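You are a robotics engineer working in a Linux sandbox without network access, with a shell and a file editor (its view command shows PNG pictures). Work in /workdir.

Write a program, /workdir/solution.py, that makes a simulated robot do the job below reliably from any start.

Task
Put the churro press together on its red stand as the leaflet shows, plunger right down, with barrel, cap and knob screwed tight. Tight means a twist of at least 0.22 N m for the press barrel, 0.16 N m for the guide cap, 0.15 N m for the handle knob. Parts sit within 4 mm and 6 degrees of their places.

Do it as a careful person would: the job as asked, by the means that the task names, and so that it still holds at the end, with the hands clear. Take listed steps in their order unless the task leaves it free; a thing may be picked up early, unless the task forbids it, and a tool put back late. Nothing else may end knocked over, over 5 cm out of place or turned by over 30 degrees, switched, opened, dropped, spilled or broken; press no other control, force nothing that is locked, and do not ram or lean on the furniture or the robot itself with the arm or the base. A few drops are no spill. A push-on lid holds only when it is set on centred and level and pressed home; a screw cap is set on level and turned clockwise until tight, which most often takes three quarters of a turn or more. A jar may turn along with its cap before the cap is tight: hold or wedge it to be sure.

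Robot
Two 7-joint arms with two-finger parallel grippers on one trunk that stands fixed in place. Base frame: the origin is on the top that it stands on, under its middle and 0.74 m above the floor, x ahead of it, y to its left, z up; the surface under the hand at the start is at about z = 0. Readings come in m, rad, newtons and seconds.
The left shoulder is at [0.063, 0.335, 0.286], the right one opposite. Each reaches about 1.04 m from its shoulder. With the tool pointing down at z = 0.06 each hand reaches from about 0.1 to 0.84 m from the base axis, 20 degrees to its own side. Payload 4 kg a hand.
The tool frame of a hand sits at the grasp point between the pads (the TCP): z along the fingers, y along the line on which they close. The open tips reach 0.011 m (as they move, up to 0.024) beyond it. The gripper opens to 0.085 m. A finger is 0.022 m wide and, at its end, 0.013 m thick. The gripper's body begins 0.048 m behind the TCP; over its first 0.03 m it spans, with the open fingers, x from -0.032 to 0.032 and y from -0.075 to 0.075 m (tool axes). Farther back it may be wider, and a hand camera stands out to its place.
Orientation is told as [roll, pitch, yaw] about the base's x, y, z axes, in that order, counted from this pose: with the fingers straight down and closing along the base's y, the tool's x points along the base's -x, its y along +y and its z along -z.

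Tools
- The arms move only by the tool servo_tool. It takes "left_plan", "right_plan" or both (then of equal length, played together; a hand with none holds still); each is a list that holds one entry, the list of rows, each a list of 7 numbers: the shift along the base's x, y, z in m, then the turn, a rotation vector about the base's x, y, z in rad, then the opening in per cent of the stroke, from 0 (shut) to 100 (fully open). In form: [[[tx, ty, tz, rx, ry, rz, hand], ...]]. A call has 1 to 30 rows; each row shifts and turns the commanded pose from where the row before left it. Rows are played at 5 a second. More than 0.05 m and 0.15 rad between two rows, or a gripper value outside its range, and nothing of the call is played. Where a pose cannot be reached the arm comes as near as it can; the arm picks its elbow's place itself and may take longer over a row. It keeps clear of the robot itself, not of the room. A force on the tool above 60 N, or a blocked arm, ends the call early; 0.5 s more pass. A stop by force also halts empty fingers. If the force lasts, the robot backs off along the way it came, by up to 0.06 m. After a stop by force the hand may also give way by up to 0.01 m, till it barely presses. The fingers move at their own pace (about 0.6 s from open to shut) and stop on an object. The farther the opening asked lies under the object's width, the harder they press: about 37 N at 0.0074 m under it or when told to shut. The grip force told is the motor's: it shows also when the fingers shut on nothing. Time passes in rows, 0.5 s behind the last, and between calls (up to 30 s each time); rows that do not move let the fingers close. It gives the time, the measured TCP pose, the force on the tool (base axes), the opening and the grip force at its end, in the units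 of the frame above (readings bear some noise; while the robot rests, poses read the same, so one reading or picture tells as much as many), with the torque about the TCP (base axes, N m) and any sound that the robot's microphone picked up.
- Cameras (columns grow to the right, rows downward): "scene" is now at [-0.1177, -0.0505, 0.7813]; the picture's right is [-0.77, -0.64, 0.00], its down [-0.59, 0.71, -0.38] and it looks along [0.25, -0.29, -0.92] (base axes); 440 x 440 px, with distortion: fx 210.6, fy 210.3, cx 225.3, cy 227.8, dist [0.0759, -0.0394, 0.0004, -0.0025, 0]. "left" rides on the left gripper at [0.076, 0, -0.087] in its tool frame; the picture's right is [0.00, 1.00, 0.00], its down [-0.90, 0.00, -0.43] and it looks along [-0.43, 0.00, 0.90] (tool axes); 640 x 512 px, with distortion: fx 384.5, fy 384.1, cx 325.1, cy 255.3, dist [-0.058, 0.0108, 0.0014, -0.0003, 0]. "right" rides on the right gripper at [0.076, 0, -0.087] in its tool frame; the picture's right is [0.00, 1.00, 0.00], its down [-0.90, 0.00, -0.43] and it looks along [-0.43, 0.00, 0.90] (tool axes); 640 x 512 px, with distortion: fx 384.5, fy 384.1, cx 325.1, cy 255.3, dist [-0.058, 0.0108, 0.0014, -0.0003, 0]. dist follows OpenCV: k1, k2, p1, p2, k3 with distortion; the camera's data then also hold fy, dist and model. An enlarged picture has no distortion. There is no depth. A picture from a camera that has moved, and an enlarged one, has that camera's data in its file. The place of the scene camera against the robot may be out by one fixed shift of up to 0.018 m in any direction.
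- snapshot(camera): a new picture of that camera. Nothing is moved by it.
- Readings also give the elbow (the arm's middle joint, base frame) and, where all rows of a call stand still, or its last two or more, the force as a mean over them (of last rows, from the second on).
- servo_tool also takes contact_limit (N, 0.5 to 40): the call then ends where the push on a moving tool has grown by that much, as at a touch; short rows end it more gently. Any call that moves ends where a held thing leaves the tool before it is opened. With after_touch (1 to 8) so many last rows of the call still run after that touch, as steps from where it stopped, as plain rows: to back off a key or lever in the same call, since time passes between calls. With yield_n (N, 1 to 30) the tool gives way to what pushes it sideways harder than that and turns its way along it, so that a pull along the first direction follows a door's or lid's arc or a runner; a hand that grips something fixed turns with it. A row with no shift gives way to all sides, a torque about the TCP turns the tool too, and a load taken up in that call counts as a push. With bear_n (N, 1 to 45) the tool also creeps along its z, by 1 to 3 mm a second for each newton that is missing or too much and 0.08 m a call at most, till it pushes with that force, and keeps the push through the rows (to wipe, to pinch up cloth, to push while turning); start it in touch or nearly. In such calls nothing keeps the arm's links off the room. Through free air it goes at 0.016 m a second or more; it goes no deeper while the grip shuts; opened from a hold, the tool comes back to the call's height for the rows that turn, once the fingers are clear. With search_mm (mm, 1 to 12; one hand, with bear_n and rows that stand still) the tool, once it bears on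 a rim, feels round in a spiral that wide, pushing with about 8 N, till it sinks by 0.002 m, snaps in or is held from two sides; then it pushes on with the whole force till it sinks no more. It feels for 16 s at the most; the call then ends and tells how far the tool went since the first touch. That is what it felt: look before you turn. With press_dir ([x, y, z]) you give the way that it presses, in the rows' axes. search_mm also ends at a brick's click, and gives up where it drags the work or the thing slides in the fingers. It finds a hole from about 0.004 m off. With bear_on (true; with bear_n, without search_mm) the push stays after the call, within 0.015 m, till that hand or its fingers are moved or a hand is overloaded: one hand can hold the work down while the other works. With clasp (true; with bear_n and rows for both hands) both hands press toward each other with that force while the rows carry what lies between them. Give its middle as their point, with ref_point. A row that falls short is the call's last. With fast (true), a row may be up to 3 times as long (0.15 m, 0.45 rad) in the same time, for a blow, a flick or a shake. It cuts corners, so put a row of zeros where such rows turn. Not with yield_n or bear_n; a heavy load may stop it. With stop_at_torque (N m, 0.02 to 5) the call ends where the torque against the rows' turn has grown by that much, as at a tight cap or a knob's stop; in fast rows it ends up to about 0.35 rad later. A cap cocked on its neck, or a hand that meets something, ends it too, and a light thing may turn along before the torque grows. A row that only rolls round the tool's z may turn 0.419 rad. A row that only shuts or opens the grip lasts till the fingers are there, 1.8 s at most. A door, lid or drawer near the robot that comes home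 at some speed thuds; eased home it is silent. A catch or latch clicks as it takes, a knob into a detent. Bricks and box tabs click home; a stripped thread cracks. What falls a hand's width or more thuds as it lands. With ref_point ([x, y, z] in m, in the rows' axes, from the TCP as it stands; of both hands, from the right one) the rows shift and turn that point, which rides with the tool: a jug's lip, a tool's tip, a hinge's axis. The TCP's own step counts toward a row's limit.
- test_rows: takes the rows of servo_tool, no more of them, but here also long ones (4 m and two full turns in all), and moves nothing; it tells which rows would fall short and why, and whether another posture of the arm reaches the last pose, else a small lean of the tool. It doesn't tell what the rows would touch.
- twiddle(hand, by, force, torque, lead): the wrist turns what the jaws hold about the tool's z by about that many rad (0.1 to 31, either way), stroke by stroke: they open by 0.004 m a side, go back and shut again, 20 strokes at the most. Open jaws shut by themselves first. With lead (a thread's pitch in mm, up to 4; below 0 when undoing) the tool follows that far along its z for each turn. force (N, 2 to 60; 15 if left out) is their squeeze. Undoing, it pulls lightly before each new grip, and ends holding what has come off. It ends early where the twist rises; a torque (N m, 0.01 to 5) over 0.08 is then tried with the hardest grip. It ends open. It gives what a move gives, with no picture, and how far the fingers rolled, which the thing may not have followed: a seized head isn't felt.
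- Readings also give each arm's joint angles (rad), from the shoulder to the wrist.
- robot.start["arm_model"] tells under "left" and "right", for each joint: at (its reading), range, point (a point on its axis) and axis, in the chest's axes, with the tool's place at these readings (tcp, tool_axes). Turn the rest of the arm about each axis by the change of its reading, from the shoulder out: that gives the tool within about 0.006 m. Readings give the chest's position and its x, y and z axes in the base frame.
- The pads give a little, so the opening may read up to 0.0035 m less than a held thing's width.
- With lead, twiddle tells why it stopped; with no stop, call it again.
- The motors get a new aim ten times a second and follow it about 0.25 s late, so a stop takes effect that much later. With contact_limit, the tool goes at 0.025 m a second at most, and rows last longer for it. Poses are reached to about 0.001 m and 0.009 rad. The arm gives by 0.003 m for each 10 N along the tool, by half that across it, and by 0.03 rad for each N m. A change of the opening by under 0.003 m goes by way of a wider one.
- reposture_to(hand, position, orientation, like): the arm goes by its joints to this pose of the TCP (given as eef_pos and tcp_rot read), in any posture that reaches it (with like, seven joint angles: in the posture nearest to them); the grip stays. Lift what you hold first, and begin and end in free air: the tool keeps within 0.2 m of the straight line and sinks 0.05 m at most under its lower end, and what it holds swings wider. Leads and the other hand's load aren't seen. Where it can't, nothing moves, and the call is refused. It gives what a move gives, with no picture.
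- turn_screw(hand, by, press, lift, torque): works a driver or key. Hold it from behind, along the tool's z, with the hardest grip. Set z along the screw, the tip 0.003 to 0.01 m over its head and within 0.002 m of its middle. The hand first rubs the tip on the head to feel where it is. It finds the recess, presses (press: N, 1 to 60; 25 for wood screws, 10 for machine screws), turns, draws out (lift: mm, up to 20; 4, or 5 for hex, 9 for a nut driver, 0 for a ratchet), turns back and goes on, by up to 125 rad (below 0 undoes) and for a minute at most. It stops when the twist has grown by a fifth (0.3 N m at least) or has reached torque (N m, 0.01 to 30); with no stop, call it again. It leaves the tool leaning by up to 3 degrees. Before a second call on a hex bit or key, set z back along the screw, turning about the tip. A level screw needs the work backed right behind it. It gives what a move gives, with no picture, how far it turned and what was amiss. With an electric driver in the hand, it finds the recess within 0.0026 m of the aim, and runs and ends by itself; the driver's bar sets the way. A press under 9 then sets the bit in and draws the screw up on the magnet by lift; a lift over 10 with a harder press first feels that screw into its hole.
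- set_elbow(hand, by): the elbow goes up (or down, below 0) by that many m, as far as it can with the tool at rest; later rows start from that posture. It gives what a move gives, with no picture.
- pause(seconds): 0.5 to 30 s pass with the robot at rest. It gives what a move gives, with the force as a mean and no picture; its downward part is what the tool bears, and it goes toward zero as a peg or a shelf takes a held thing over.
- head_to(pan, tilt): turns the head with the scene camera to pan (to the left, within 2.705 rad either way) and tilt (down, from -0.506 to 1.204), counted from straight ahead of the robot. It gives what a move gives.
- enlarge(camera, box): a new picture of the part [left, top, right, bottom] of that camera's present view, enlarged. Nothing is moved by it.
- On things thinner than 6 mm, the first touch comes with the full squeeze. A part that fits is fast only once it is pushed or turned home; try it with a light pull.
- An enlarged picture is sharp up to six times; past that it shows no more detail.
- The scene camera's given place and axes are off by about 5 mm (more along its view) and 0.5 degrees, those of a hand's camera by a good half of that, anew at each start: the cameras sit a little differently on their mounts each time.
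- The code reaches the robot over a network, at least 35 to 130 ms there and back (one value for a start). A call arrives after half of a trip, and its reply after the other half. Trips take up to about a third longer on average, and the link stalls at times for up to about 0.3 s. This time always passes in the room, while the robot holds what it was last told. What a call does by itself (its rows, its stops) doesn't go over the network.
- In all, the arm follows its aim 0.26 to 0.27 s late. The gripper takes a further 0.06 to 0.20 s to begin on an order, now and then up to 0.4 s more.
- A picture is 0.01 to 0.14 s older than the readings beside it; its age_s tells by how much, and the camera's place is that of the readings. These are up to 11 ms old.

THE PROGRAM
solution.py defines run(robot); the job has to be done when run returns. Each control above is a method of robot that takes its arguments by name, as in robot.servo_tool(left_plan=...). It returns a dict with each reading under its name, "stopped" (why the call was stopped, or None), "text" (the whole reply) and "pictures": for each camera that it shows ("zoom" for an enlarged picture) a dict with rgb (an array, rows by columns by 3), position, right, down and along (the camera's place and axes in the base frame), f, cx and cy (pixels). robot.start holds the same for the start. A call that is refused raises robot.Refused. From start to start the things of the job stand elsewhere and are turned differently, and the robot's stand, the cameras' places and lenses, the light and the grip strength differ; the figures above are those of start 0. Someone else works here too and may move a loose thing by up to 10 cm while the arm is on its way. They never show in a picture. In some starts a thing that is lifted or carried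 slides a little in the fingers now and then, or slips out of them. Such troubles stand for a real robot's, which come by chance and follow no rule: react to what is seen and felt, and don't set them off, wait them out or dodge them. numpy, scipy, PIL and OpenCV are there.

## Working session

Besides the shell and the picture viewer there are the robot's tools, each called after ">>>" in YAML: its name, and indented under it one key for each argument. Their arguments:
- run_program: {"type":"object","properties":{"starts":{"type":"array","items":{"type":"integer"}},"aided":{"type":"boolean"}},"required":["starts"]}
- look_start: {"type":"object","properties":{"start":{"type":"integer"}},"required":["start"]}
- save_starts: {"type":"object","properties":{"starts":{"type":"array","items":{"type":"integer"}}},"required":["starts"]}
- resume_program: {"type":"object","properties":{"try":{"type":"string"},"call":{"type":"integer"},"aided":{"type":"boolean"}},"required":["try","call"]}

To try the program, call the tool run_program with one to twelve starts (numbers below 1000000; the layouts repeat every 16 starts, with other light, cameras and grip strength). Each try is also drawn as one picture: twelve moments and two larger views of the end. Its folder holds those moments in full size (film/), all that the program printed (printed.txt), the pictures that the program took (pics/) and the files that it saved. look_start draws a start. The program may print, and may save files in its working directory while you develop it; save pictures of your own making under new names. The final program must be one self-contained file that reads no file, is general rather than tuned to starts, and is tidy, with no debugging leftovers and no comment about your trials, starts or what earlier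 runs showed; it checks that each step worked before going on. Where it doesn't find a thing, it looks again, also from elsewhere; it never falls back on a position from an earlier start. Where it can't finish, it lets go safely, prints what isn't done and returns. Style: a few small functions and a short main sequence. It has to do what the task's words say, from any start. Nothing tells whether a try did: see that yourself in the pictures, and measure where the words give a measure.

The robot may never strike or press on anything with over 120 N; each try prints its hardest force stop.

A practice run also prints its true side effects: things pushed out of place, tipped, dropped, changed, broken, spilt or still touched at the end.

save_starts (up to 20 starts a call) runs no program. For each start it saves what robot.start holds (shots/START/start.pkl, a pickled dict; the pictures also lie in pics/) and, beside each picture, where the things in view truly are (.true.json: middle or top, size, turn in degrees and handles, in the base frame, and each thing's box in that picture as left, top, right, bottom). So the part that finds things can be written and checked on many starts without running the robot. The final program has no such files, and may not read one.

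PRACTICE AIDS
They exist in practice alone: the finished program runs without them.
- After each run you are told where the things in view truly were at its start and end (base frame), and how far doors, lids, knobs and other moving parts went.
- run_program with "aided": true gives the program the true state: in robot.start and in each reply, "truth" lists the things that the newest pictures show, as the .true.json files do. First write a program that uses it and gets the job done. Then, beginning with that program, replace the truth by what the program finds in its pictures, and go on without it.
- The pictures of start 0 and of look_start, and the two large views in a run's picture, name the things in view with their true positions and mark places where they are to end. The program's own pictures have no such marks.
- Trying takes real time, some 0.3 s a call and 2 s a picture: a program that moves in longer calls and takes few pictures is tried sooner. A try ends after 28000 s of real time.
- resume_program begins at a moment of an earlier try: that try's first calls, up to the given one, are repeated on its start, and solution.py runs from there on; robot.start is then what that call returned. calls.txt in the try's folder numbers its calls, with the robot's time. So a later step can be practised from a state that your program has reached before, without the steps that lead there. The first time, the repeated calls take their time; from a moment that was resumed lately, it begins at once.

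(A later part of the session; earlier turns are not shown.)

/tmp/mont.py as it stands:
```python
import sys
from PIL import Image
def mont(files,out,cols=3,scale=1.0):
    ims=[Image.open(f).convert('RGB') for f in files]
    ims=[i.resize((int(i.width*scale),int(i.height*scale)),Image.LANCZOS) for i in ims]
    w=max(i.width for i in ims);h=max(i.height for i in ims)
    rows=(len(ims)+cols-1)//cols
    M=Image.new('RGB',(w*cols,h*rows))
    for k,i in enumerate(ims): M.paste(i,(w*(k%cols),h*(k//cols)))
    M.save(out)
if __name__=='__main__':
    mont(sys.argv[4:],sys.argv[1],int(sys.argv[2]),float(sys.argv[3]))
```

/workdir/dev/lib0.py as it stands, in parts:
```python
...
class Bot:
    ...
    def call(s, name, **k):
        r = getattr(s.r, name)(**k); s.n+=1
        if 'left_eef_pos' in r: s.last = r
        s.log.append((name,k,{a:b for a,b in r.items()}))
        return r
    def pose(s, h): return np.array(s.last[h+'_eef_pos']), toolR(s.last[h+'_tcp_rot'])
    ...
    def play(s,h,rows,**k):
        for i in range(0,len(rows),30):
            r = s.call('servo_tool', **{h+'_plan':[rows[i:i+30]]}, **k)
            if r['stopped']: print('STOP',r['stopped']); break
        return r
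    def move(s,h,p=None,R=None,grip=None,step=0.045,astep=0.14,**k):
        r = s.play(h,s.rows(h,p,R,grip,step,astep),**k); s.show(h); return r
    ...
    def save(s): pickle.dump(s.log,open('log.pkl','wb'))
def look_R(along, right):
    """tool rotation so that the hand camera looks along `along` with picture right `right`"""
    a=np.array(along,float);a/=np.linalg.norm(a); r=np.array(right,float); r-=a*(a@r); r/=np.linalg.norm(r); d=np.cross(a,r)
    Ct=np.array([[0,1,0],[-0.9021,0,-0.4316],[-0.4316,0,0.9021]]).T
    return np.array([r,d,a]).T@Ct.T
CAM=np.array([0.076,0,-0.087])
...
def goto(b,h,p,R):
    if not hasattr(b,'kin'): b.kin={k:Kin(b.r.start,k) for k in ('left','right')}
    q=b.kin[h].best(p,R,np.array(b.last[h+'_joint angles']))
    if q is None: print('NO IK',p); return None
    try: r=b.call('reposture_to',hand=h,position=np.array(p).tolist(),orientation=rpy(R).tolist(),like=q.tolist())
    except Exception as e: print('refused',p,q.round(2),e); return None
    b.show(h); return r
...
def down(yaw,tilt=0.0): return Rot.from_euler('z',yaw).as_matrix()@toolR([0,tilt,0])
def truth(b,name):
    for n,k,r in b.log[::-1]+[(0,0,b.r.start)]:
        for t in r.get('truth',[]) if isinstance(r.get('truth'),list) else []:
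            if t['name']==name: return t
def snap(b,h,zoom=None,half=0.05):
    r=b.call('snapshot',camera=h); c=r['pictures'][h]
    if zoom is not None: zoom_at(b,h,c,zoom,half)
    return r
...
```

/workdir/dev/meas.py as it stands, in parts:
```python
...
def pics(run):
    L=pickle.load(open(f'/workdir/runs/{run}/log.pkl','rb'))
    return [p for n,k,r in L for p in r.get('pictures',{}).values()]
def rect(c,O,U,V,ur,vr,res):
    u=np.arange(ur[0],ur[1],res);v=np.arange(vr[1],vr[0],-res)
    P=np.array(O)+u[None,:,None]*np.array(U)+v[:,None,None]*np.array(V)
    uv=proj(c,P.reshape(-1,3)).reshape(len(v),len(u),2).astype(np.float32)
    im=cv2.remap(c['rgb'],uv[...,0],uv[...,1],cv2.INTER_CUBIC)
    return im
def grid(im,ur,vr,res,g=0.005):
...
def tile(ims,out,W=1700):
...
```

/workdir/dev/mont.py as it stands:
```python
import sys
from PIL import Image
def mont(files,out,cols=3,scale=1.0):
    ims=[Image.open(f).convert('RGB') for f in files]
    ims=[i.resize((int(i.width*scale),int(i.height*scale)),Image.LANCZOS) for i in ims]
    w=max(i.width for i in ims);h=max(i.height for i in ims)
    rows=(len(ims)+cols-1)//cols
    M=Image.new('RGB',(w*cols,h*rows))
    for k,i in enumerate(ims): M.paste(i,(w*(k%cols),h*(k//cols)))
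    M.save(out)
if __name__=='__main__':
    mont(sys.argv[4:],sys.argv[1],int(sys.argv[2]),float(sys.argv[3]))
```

```bash
cd /workdir; python3 dev/mont.py /tmp/m.png 5 0.6 $(for s in 16 17 21 22; do ls runs/018_start$s/pics/*right.png | sed -n 2,6p; done); python3 dev/mont.py /tmp/m2.png 4 0.7 $(for s in 16 21 18; do ls runs/018_start$s/pics/*right.png | sed -n 7,9p;  ls runs/018_start$s/pics/*scene.png | tail -1; done); ls runs/018_start16/pics/*.png
```

```text
runs/018_start16/pics/000_left.png
runs/018_start16/pics/000_right.png
runs/018_start16/pics/000_scene.png
runs/018_start16/pics/006_right.png
runs/018_start16/pics/008_right.png
runs/018_start16/pics/011_right.png
runs/018_start16/pics/013_right.png
runs/018_start16/pics/016_right.png
runs/018_start16/pics/017_scene.png
runs/018_start16/pics/020_right.png
runs/018_start16/pics/023_right.png
runs/018_start16/pics/026_right.png
runs/018_start16/pics/030_left.png
runs/018_start16/pics/033_left.png
runs/018_start16/pics/035_left.png
```

View /tmp/m.png

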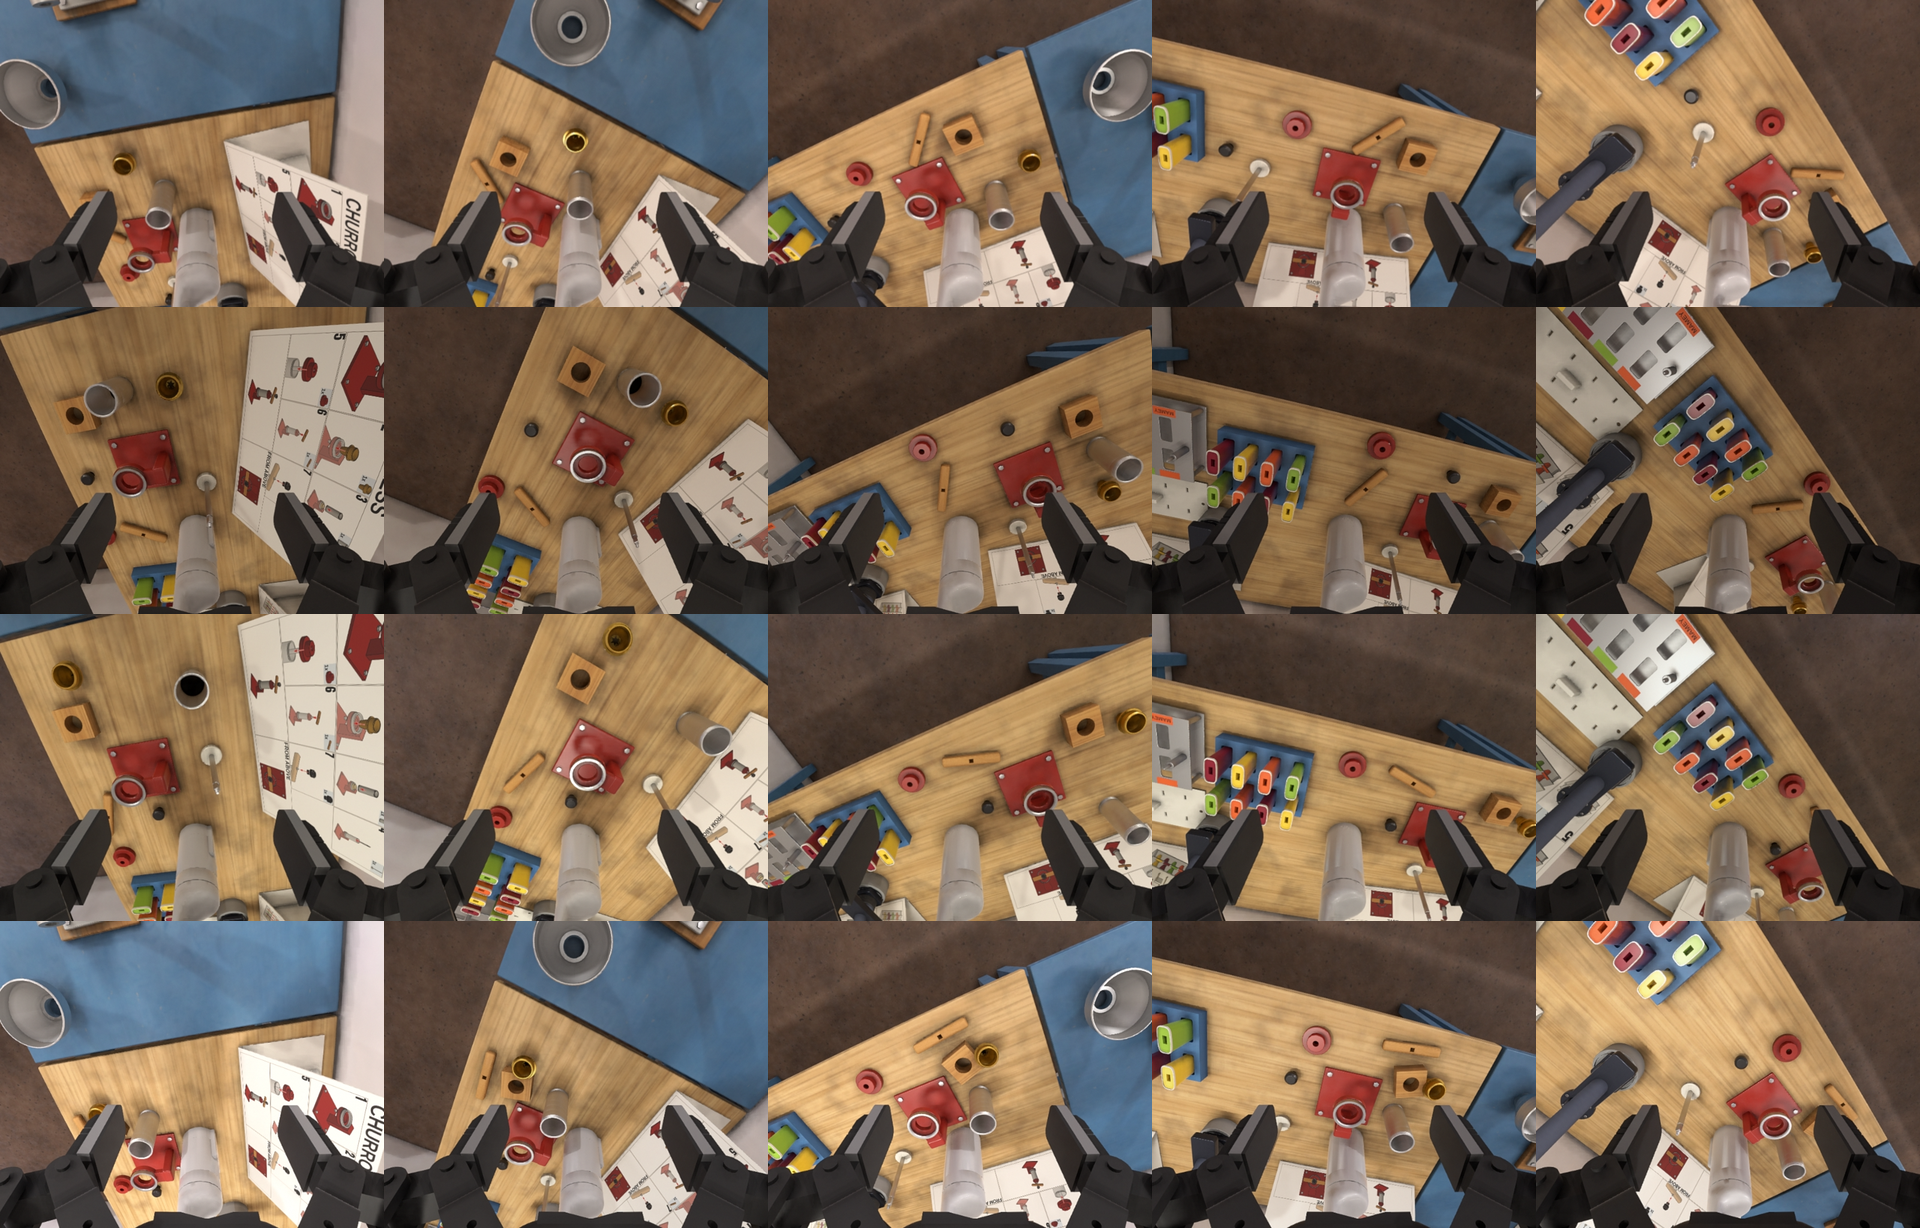

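View /tmp/m2.png

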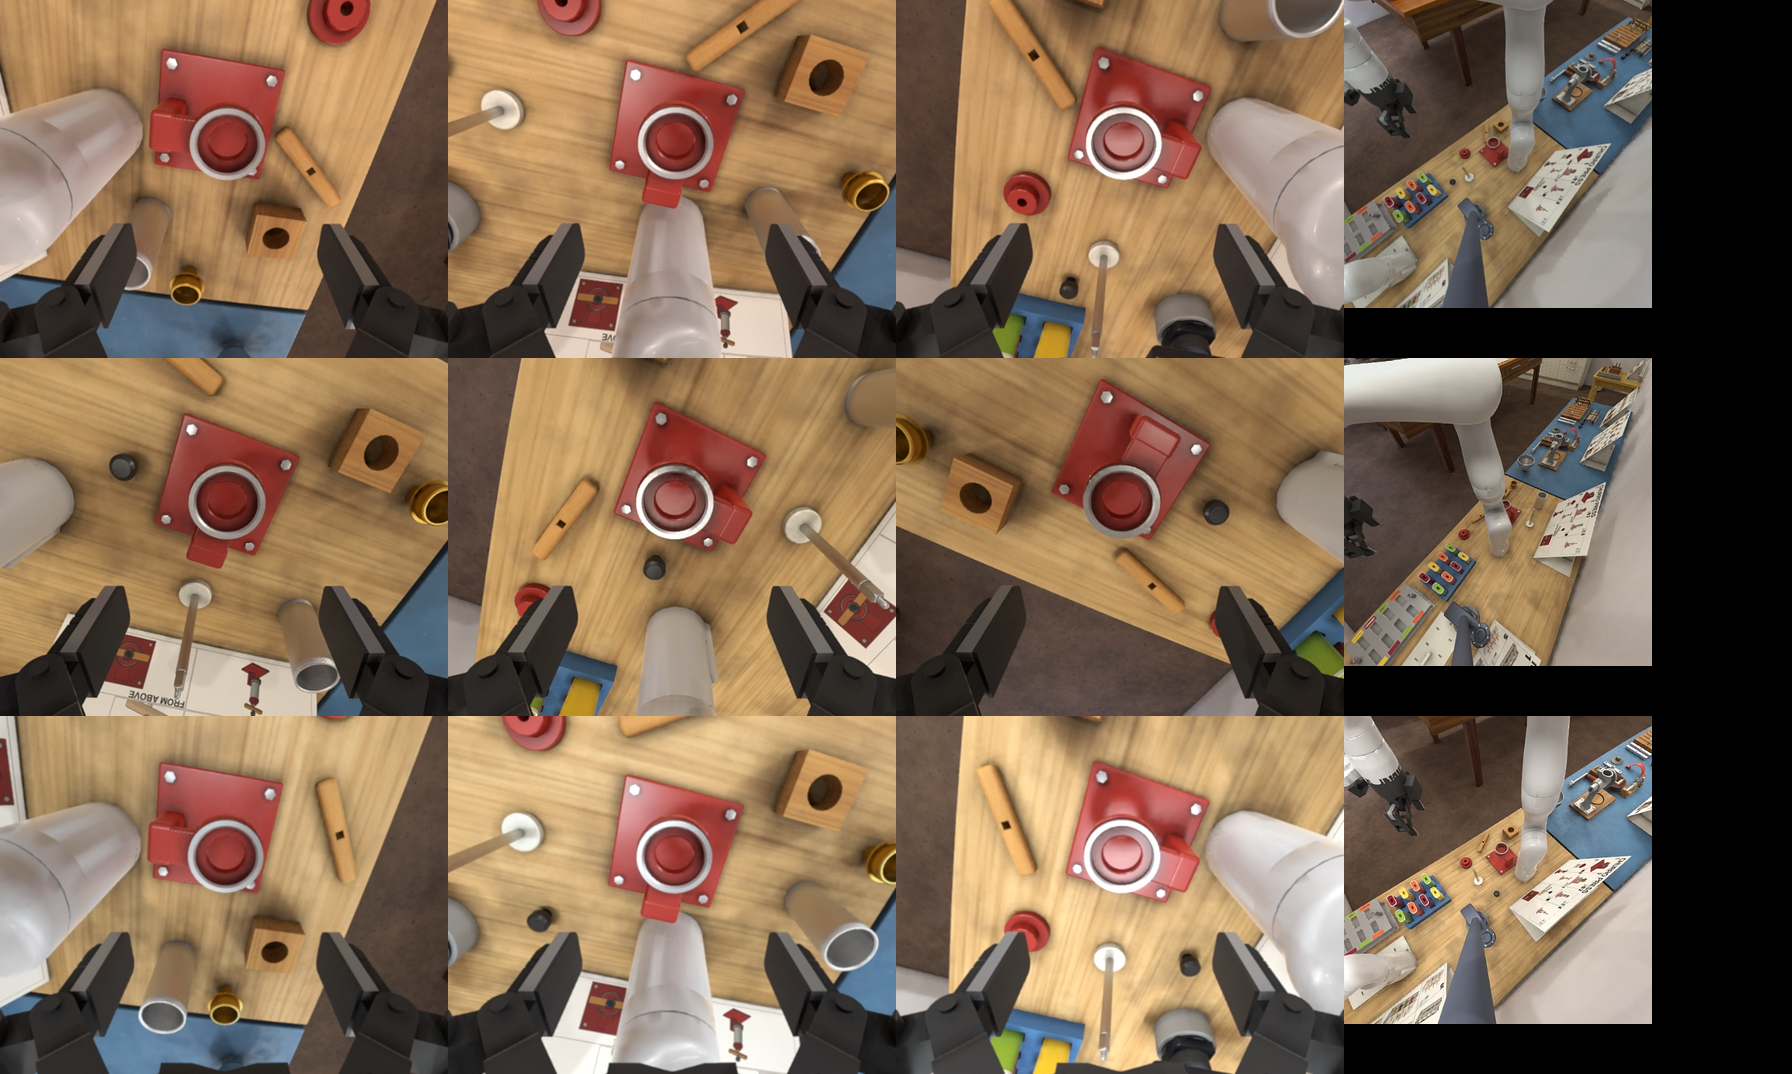

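```bash
cd /workdir; cat > /tmp/body.py <<'E'
def run(robot):
    b=Bot(robot); h='right'; L='left'
    Bot.show=lambda s,h:None
    p,R=b.pose(L); b.move(L,[p[0],p[1],0.42]); b.move(L,[0.45,0.25,0.42])
    goto(b,h,[0.42,-0.335,0.40],down(np.pi))
    goto(b,L,[0.42,0.335,0.40],down(np.pi))
    cp=np.array([0.42,0.05,0.50]); d=np.array([0.42,-0.335,0.47])-cp; Rl=look_R(d,np.cross(d,[0,0,1]))
    for k in range(2):
        if goto(b,L,cp-Rl@CAM+[0,0.1*k,0],Rl): break
    else: b.move(L,cp-Rl@CAM,Rl)
    b.call('snapshot',camera=L)
    goto(b,h,[0.42,-0.335,0.40],down(1.5*np.pi)); b.call('snapshot',camera=L)
    b.play(h,[[0,0,0,0,0,0,0]]); b.call('snapshot',camera=L); snap(b,h)
    b.play(h,[[0,0,0,0,0,0,25]]); snap(b,h)
    b.play(h,[[0,0,0,0,0,0,50]]); snap(b,h)
    b.play(h,[[0,0,0,0,0,0,75]]); snap(b,h)
    b.play(h,[[0,0,0,0,0,0,100]]); snap(b,h)
    b.save()
E
cat dev/kin.py dev/lib0.py /tmp/body.py > solution.py
```

```text
(no output)
```

>>> run_program:
  starts: [33]
  aided: true

```text
start 33: the program ran to its end; ended at 38 s after 21 calls; force stops 0; side effects: none; picture: runs/019_start33/film.png
truly, at the start (base frame, m): star nozzle middle [0.046, -0.711, 0.025], turned -167.0 degrees; plunger middle [0.01, -0.474, 0.083], turned -127.0 degrees; cross handle middle [0.202, -0.346, 0.01], turned 149.0 degrees; press barrel middle [0.15, -0.719, 0.058], turned -167.0 degrees; guide cap middle [0.316, -0.351, 0.015], turned 2.0 degrees; handle knob middle [0.285, -0.539, 0.015], turned 19.0 degrees; nozzle rest middle [0.248, -0.69, 0.017], turned 90.0 degrees; hibiscus mould middle [0.238, -0.027, 0.053], turned 90.0 degrees; pineapple mould middle [0.238, -0.079, 0.053], turned 90.0 degrees; mamey mould middle [0.238, -0.131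, 0.053], turned 90.0 degrees; lime mould middle [0.238, -0.183, 0.053], turned 90.0 degrees; lime mould middle [0.158, -0.027, 0.053], turned 90.0 degrees; mamey mould middle [0.158, -0.079, 0.053], turned 90.0 degrees
truly, at the end (base frame, m): star nozzle middle [0.046, -0.711, 0.025], turned -167.0 degrees; plunger middle [0.01, -0.474, 0.083], turned -127.0 degrees; cross handle middle [0.202, -0.346, 0.01], turned 149.0 degrees; press barrel middle [0.15, -0.719, 0.058], turned -167.0 degrees; guide cap middle [0.316, -0.351, 0.015], turned 2.0 degrees; handle knob middle [0.285, -0.539, 0.015], turned 19.0 degrees; lime mould middle [0.238, -0.183, 0.053], turned 90.0 degrees; mamey mould middle [0.238, -0.131, 0.053], turned 90.0 degrees; pineapple mould middle [0.238, -0.079, 0.053], turned 90.0 degrees; hibiscus mould middle [0.238, -0.027, 0.053], turned 90.0 degrees
refused [ 0.42       -0.05853889  0.46043802] [ 0.27  0.6   0.    2.1   1.17 -1.79 -0.44] it found no way there; nothing moved
refused [0.42       0.04146111 0.46043802] [-0.    0.59  0.    2.14  1.42 -1.91 -0.44] it found no way there; nothing moved
```

```bash
cd /workdir; cat > /tmp/g.py <<'E'
from meas import *
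P=pics('019_start33')
L=pickle.load(open('/workdir/runs/019_start33/log.pkl','rb'))
ims=[]
for c in P[:3]:
    ur=(-0.13,0.13);vr=(-0.04,0.30)
    ims.append(grid(rect(c,[0.42,-0.335,0.40],[-1,0,0],[0,0,1],ur,vr,0.0005),ur,vr,0.0005,0.01))
ims+= [cv2.resize(c['rgb'],None,fx=.5,fy=.5) for c in P[3:]]
tile(ims,'/tmp/m.png')
E
PYTHONPATH=dev python3 /tmp/g.py
```

```text
Traceback (most recent call last):
  File "/tmp/g.py", line 1, in <module>
    from meas import *
  File "/workdir/dev/meas.py", line 1, in <module>
    import sys,pickle,cv2,numpy as np
ModuleNotFoundError: No module named 'cv2'
```

View /tmp/m.png

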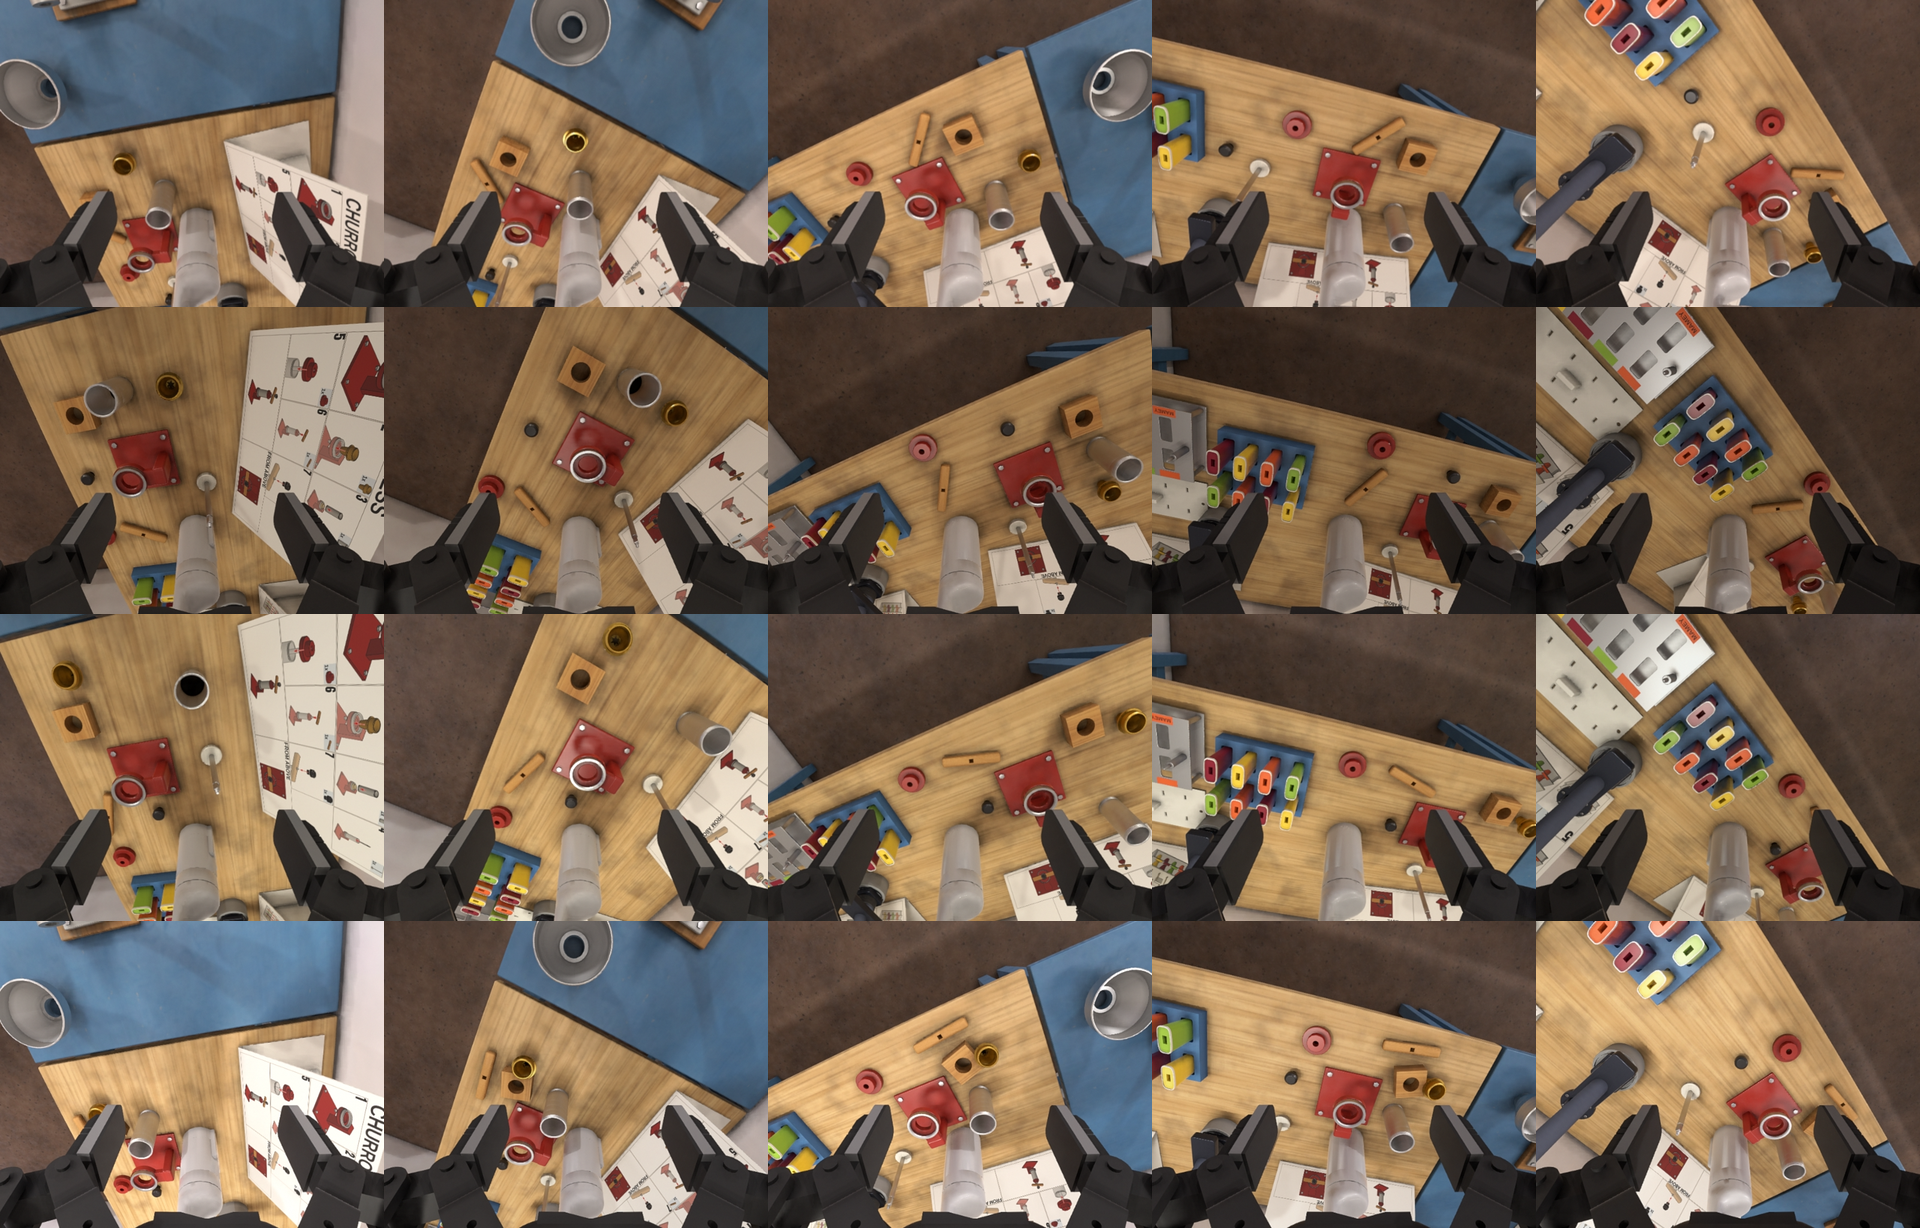

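```bash
cd /workdir; sed -i '1i import sys; sys.path.insert(0,"/workdir/dev")' /tmp/g.py; python3 /tmp/g.py && echo ok
```

```text
ok
```

View /tmp/m.png

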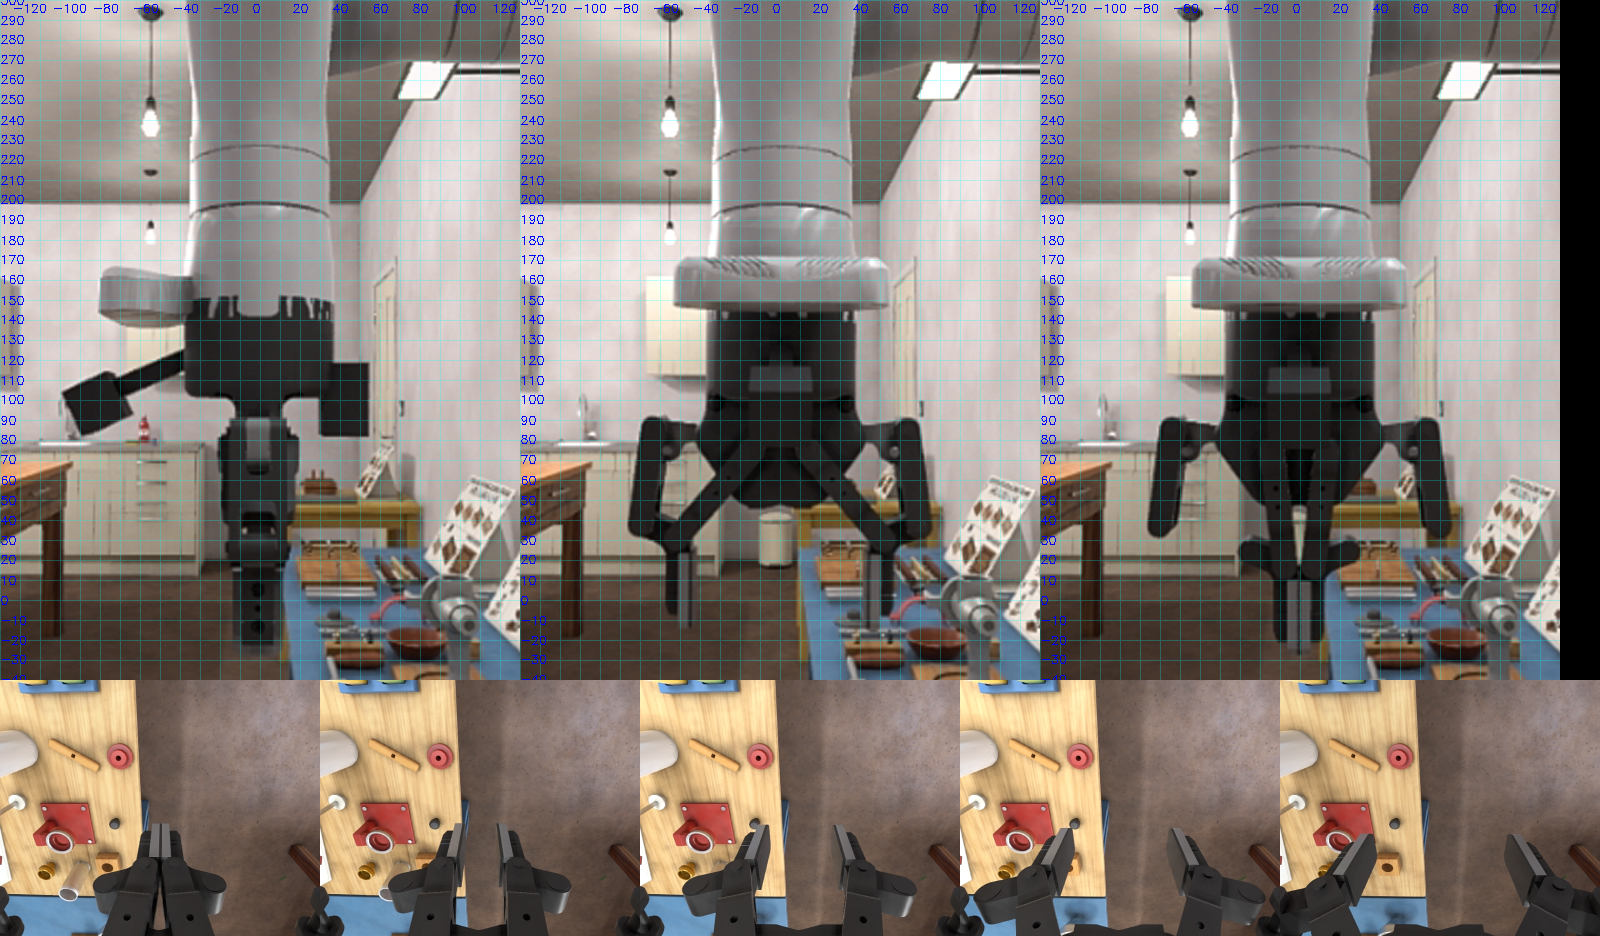

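```bash
cd /workdir; cat > /tmp/body.py <<'E'
def run(robot):
    b=Bot(robot); h='right'; L='left'
    Bot.show=lambda s,h:None
    S=np.array([0.063,-0.335,0])
    p,R=b.pose(L); b.move(L,[min(p[0],0.45),p[1]+0.08,0.40]); b.move(L,[0.42,0.3,0.42])
    p,R=b.pose(h); b.move(h,[p[0],p[1],0.40])
    for az in np.radians([-110,-74,-38,-2,34,70]):
        p=S+[0.36*np.cos(az),0.36*np.sin(az),0.40]
        goto(b,h,p,down(az+np.pi)); snap(b,h)
    rest=truth(b,'nozzle rest'); 
    ring=np.array([0.158,-0.55]) if rest['centre'][1]<-0.6 else np.array([0.208,-0.25 if rest['centre'][1]>-0.4 else -0.30])
    az=np.arctan2(*(ring-S[:2])[::-1])
    goto(b,h,[*ring,0.34],down(az+np.pi+1.5))
    for q7 in (1.5,0,-1.5):
        b.move(h,[*ring,0.22],down(az+np.pi+q7)); snap(b,h)
    r=b.call('test_rows',right_plan=[[[0,0,0,0,0,-1.5,100],[-0.05,0,0,0,0,0,100],[-0.05,0,0,0,0,0,100]]])
    open('test.txt','w').write(str(r))
    b.save()
E
cat dev/kin.py dev/lib0.py /tmp/body.py > solution.py
```

```text
(no output)
```

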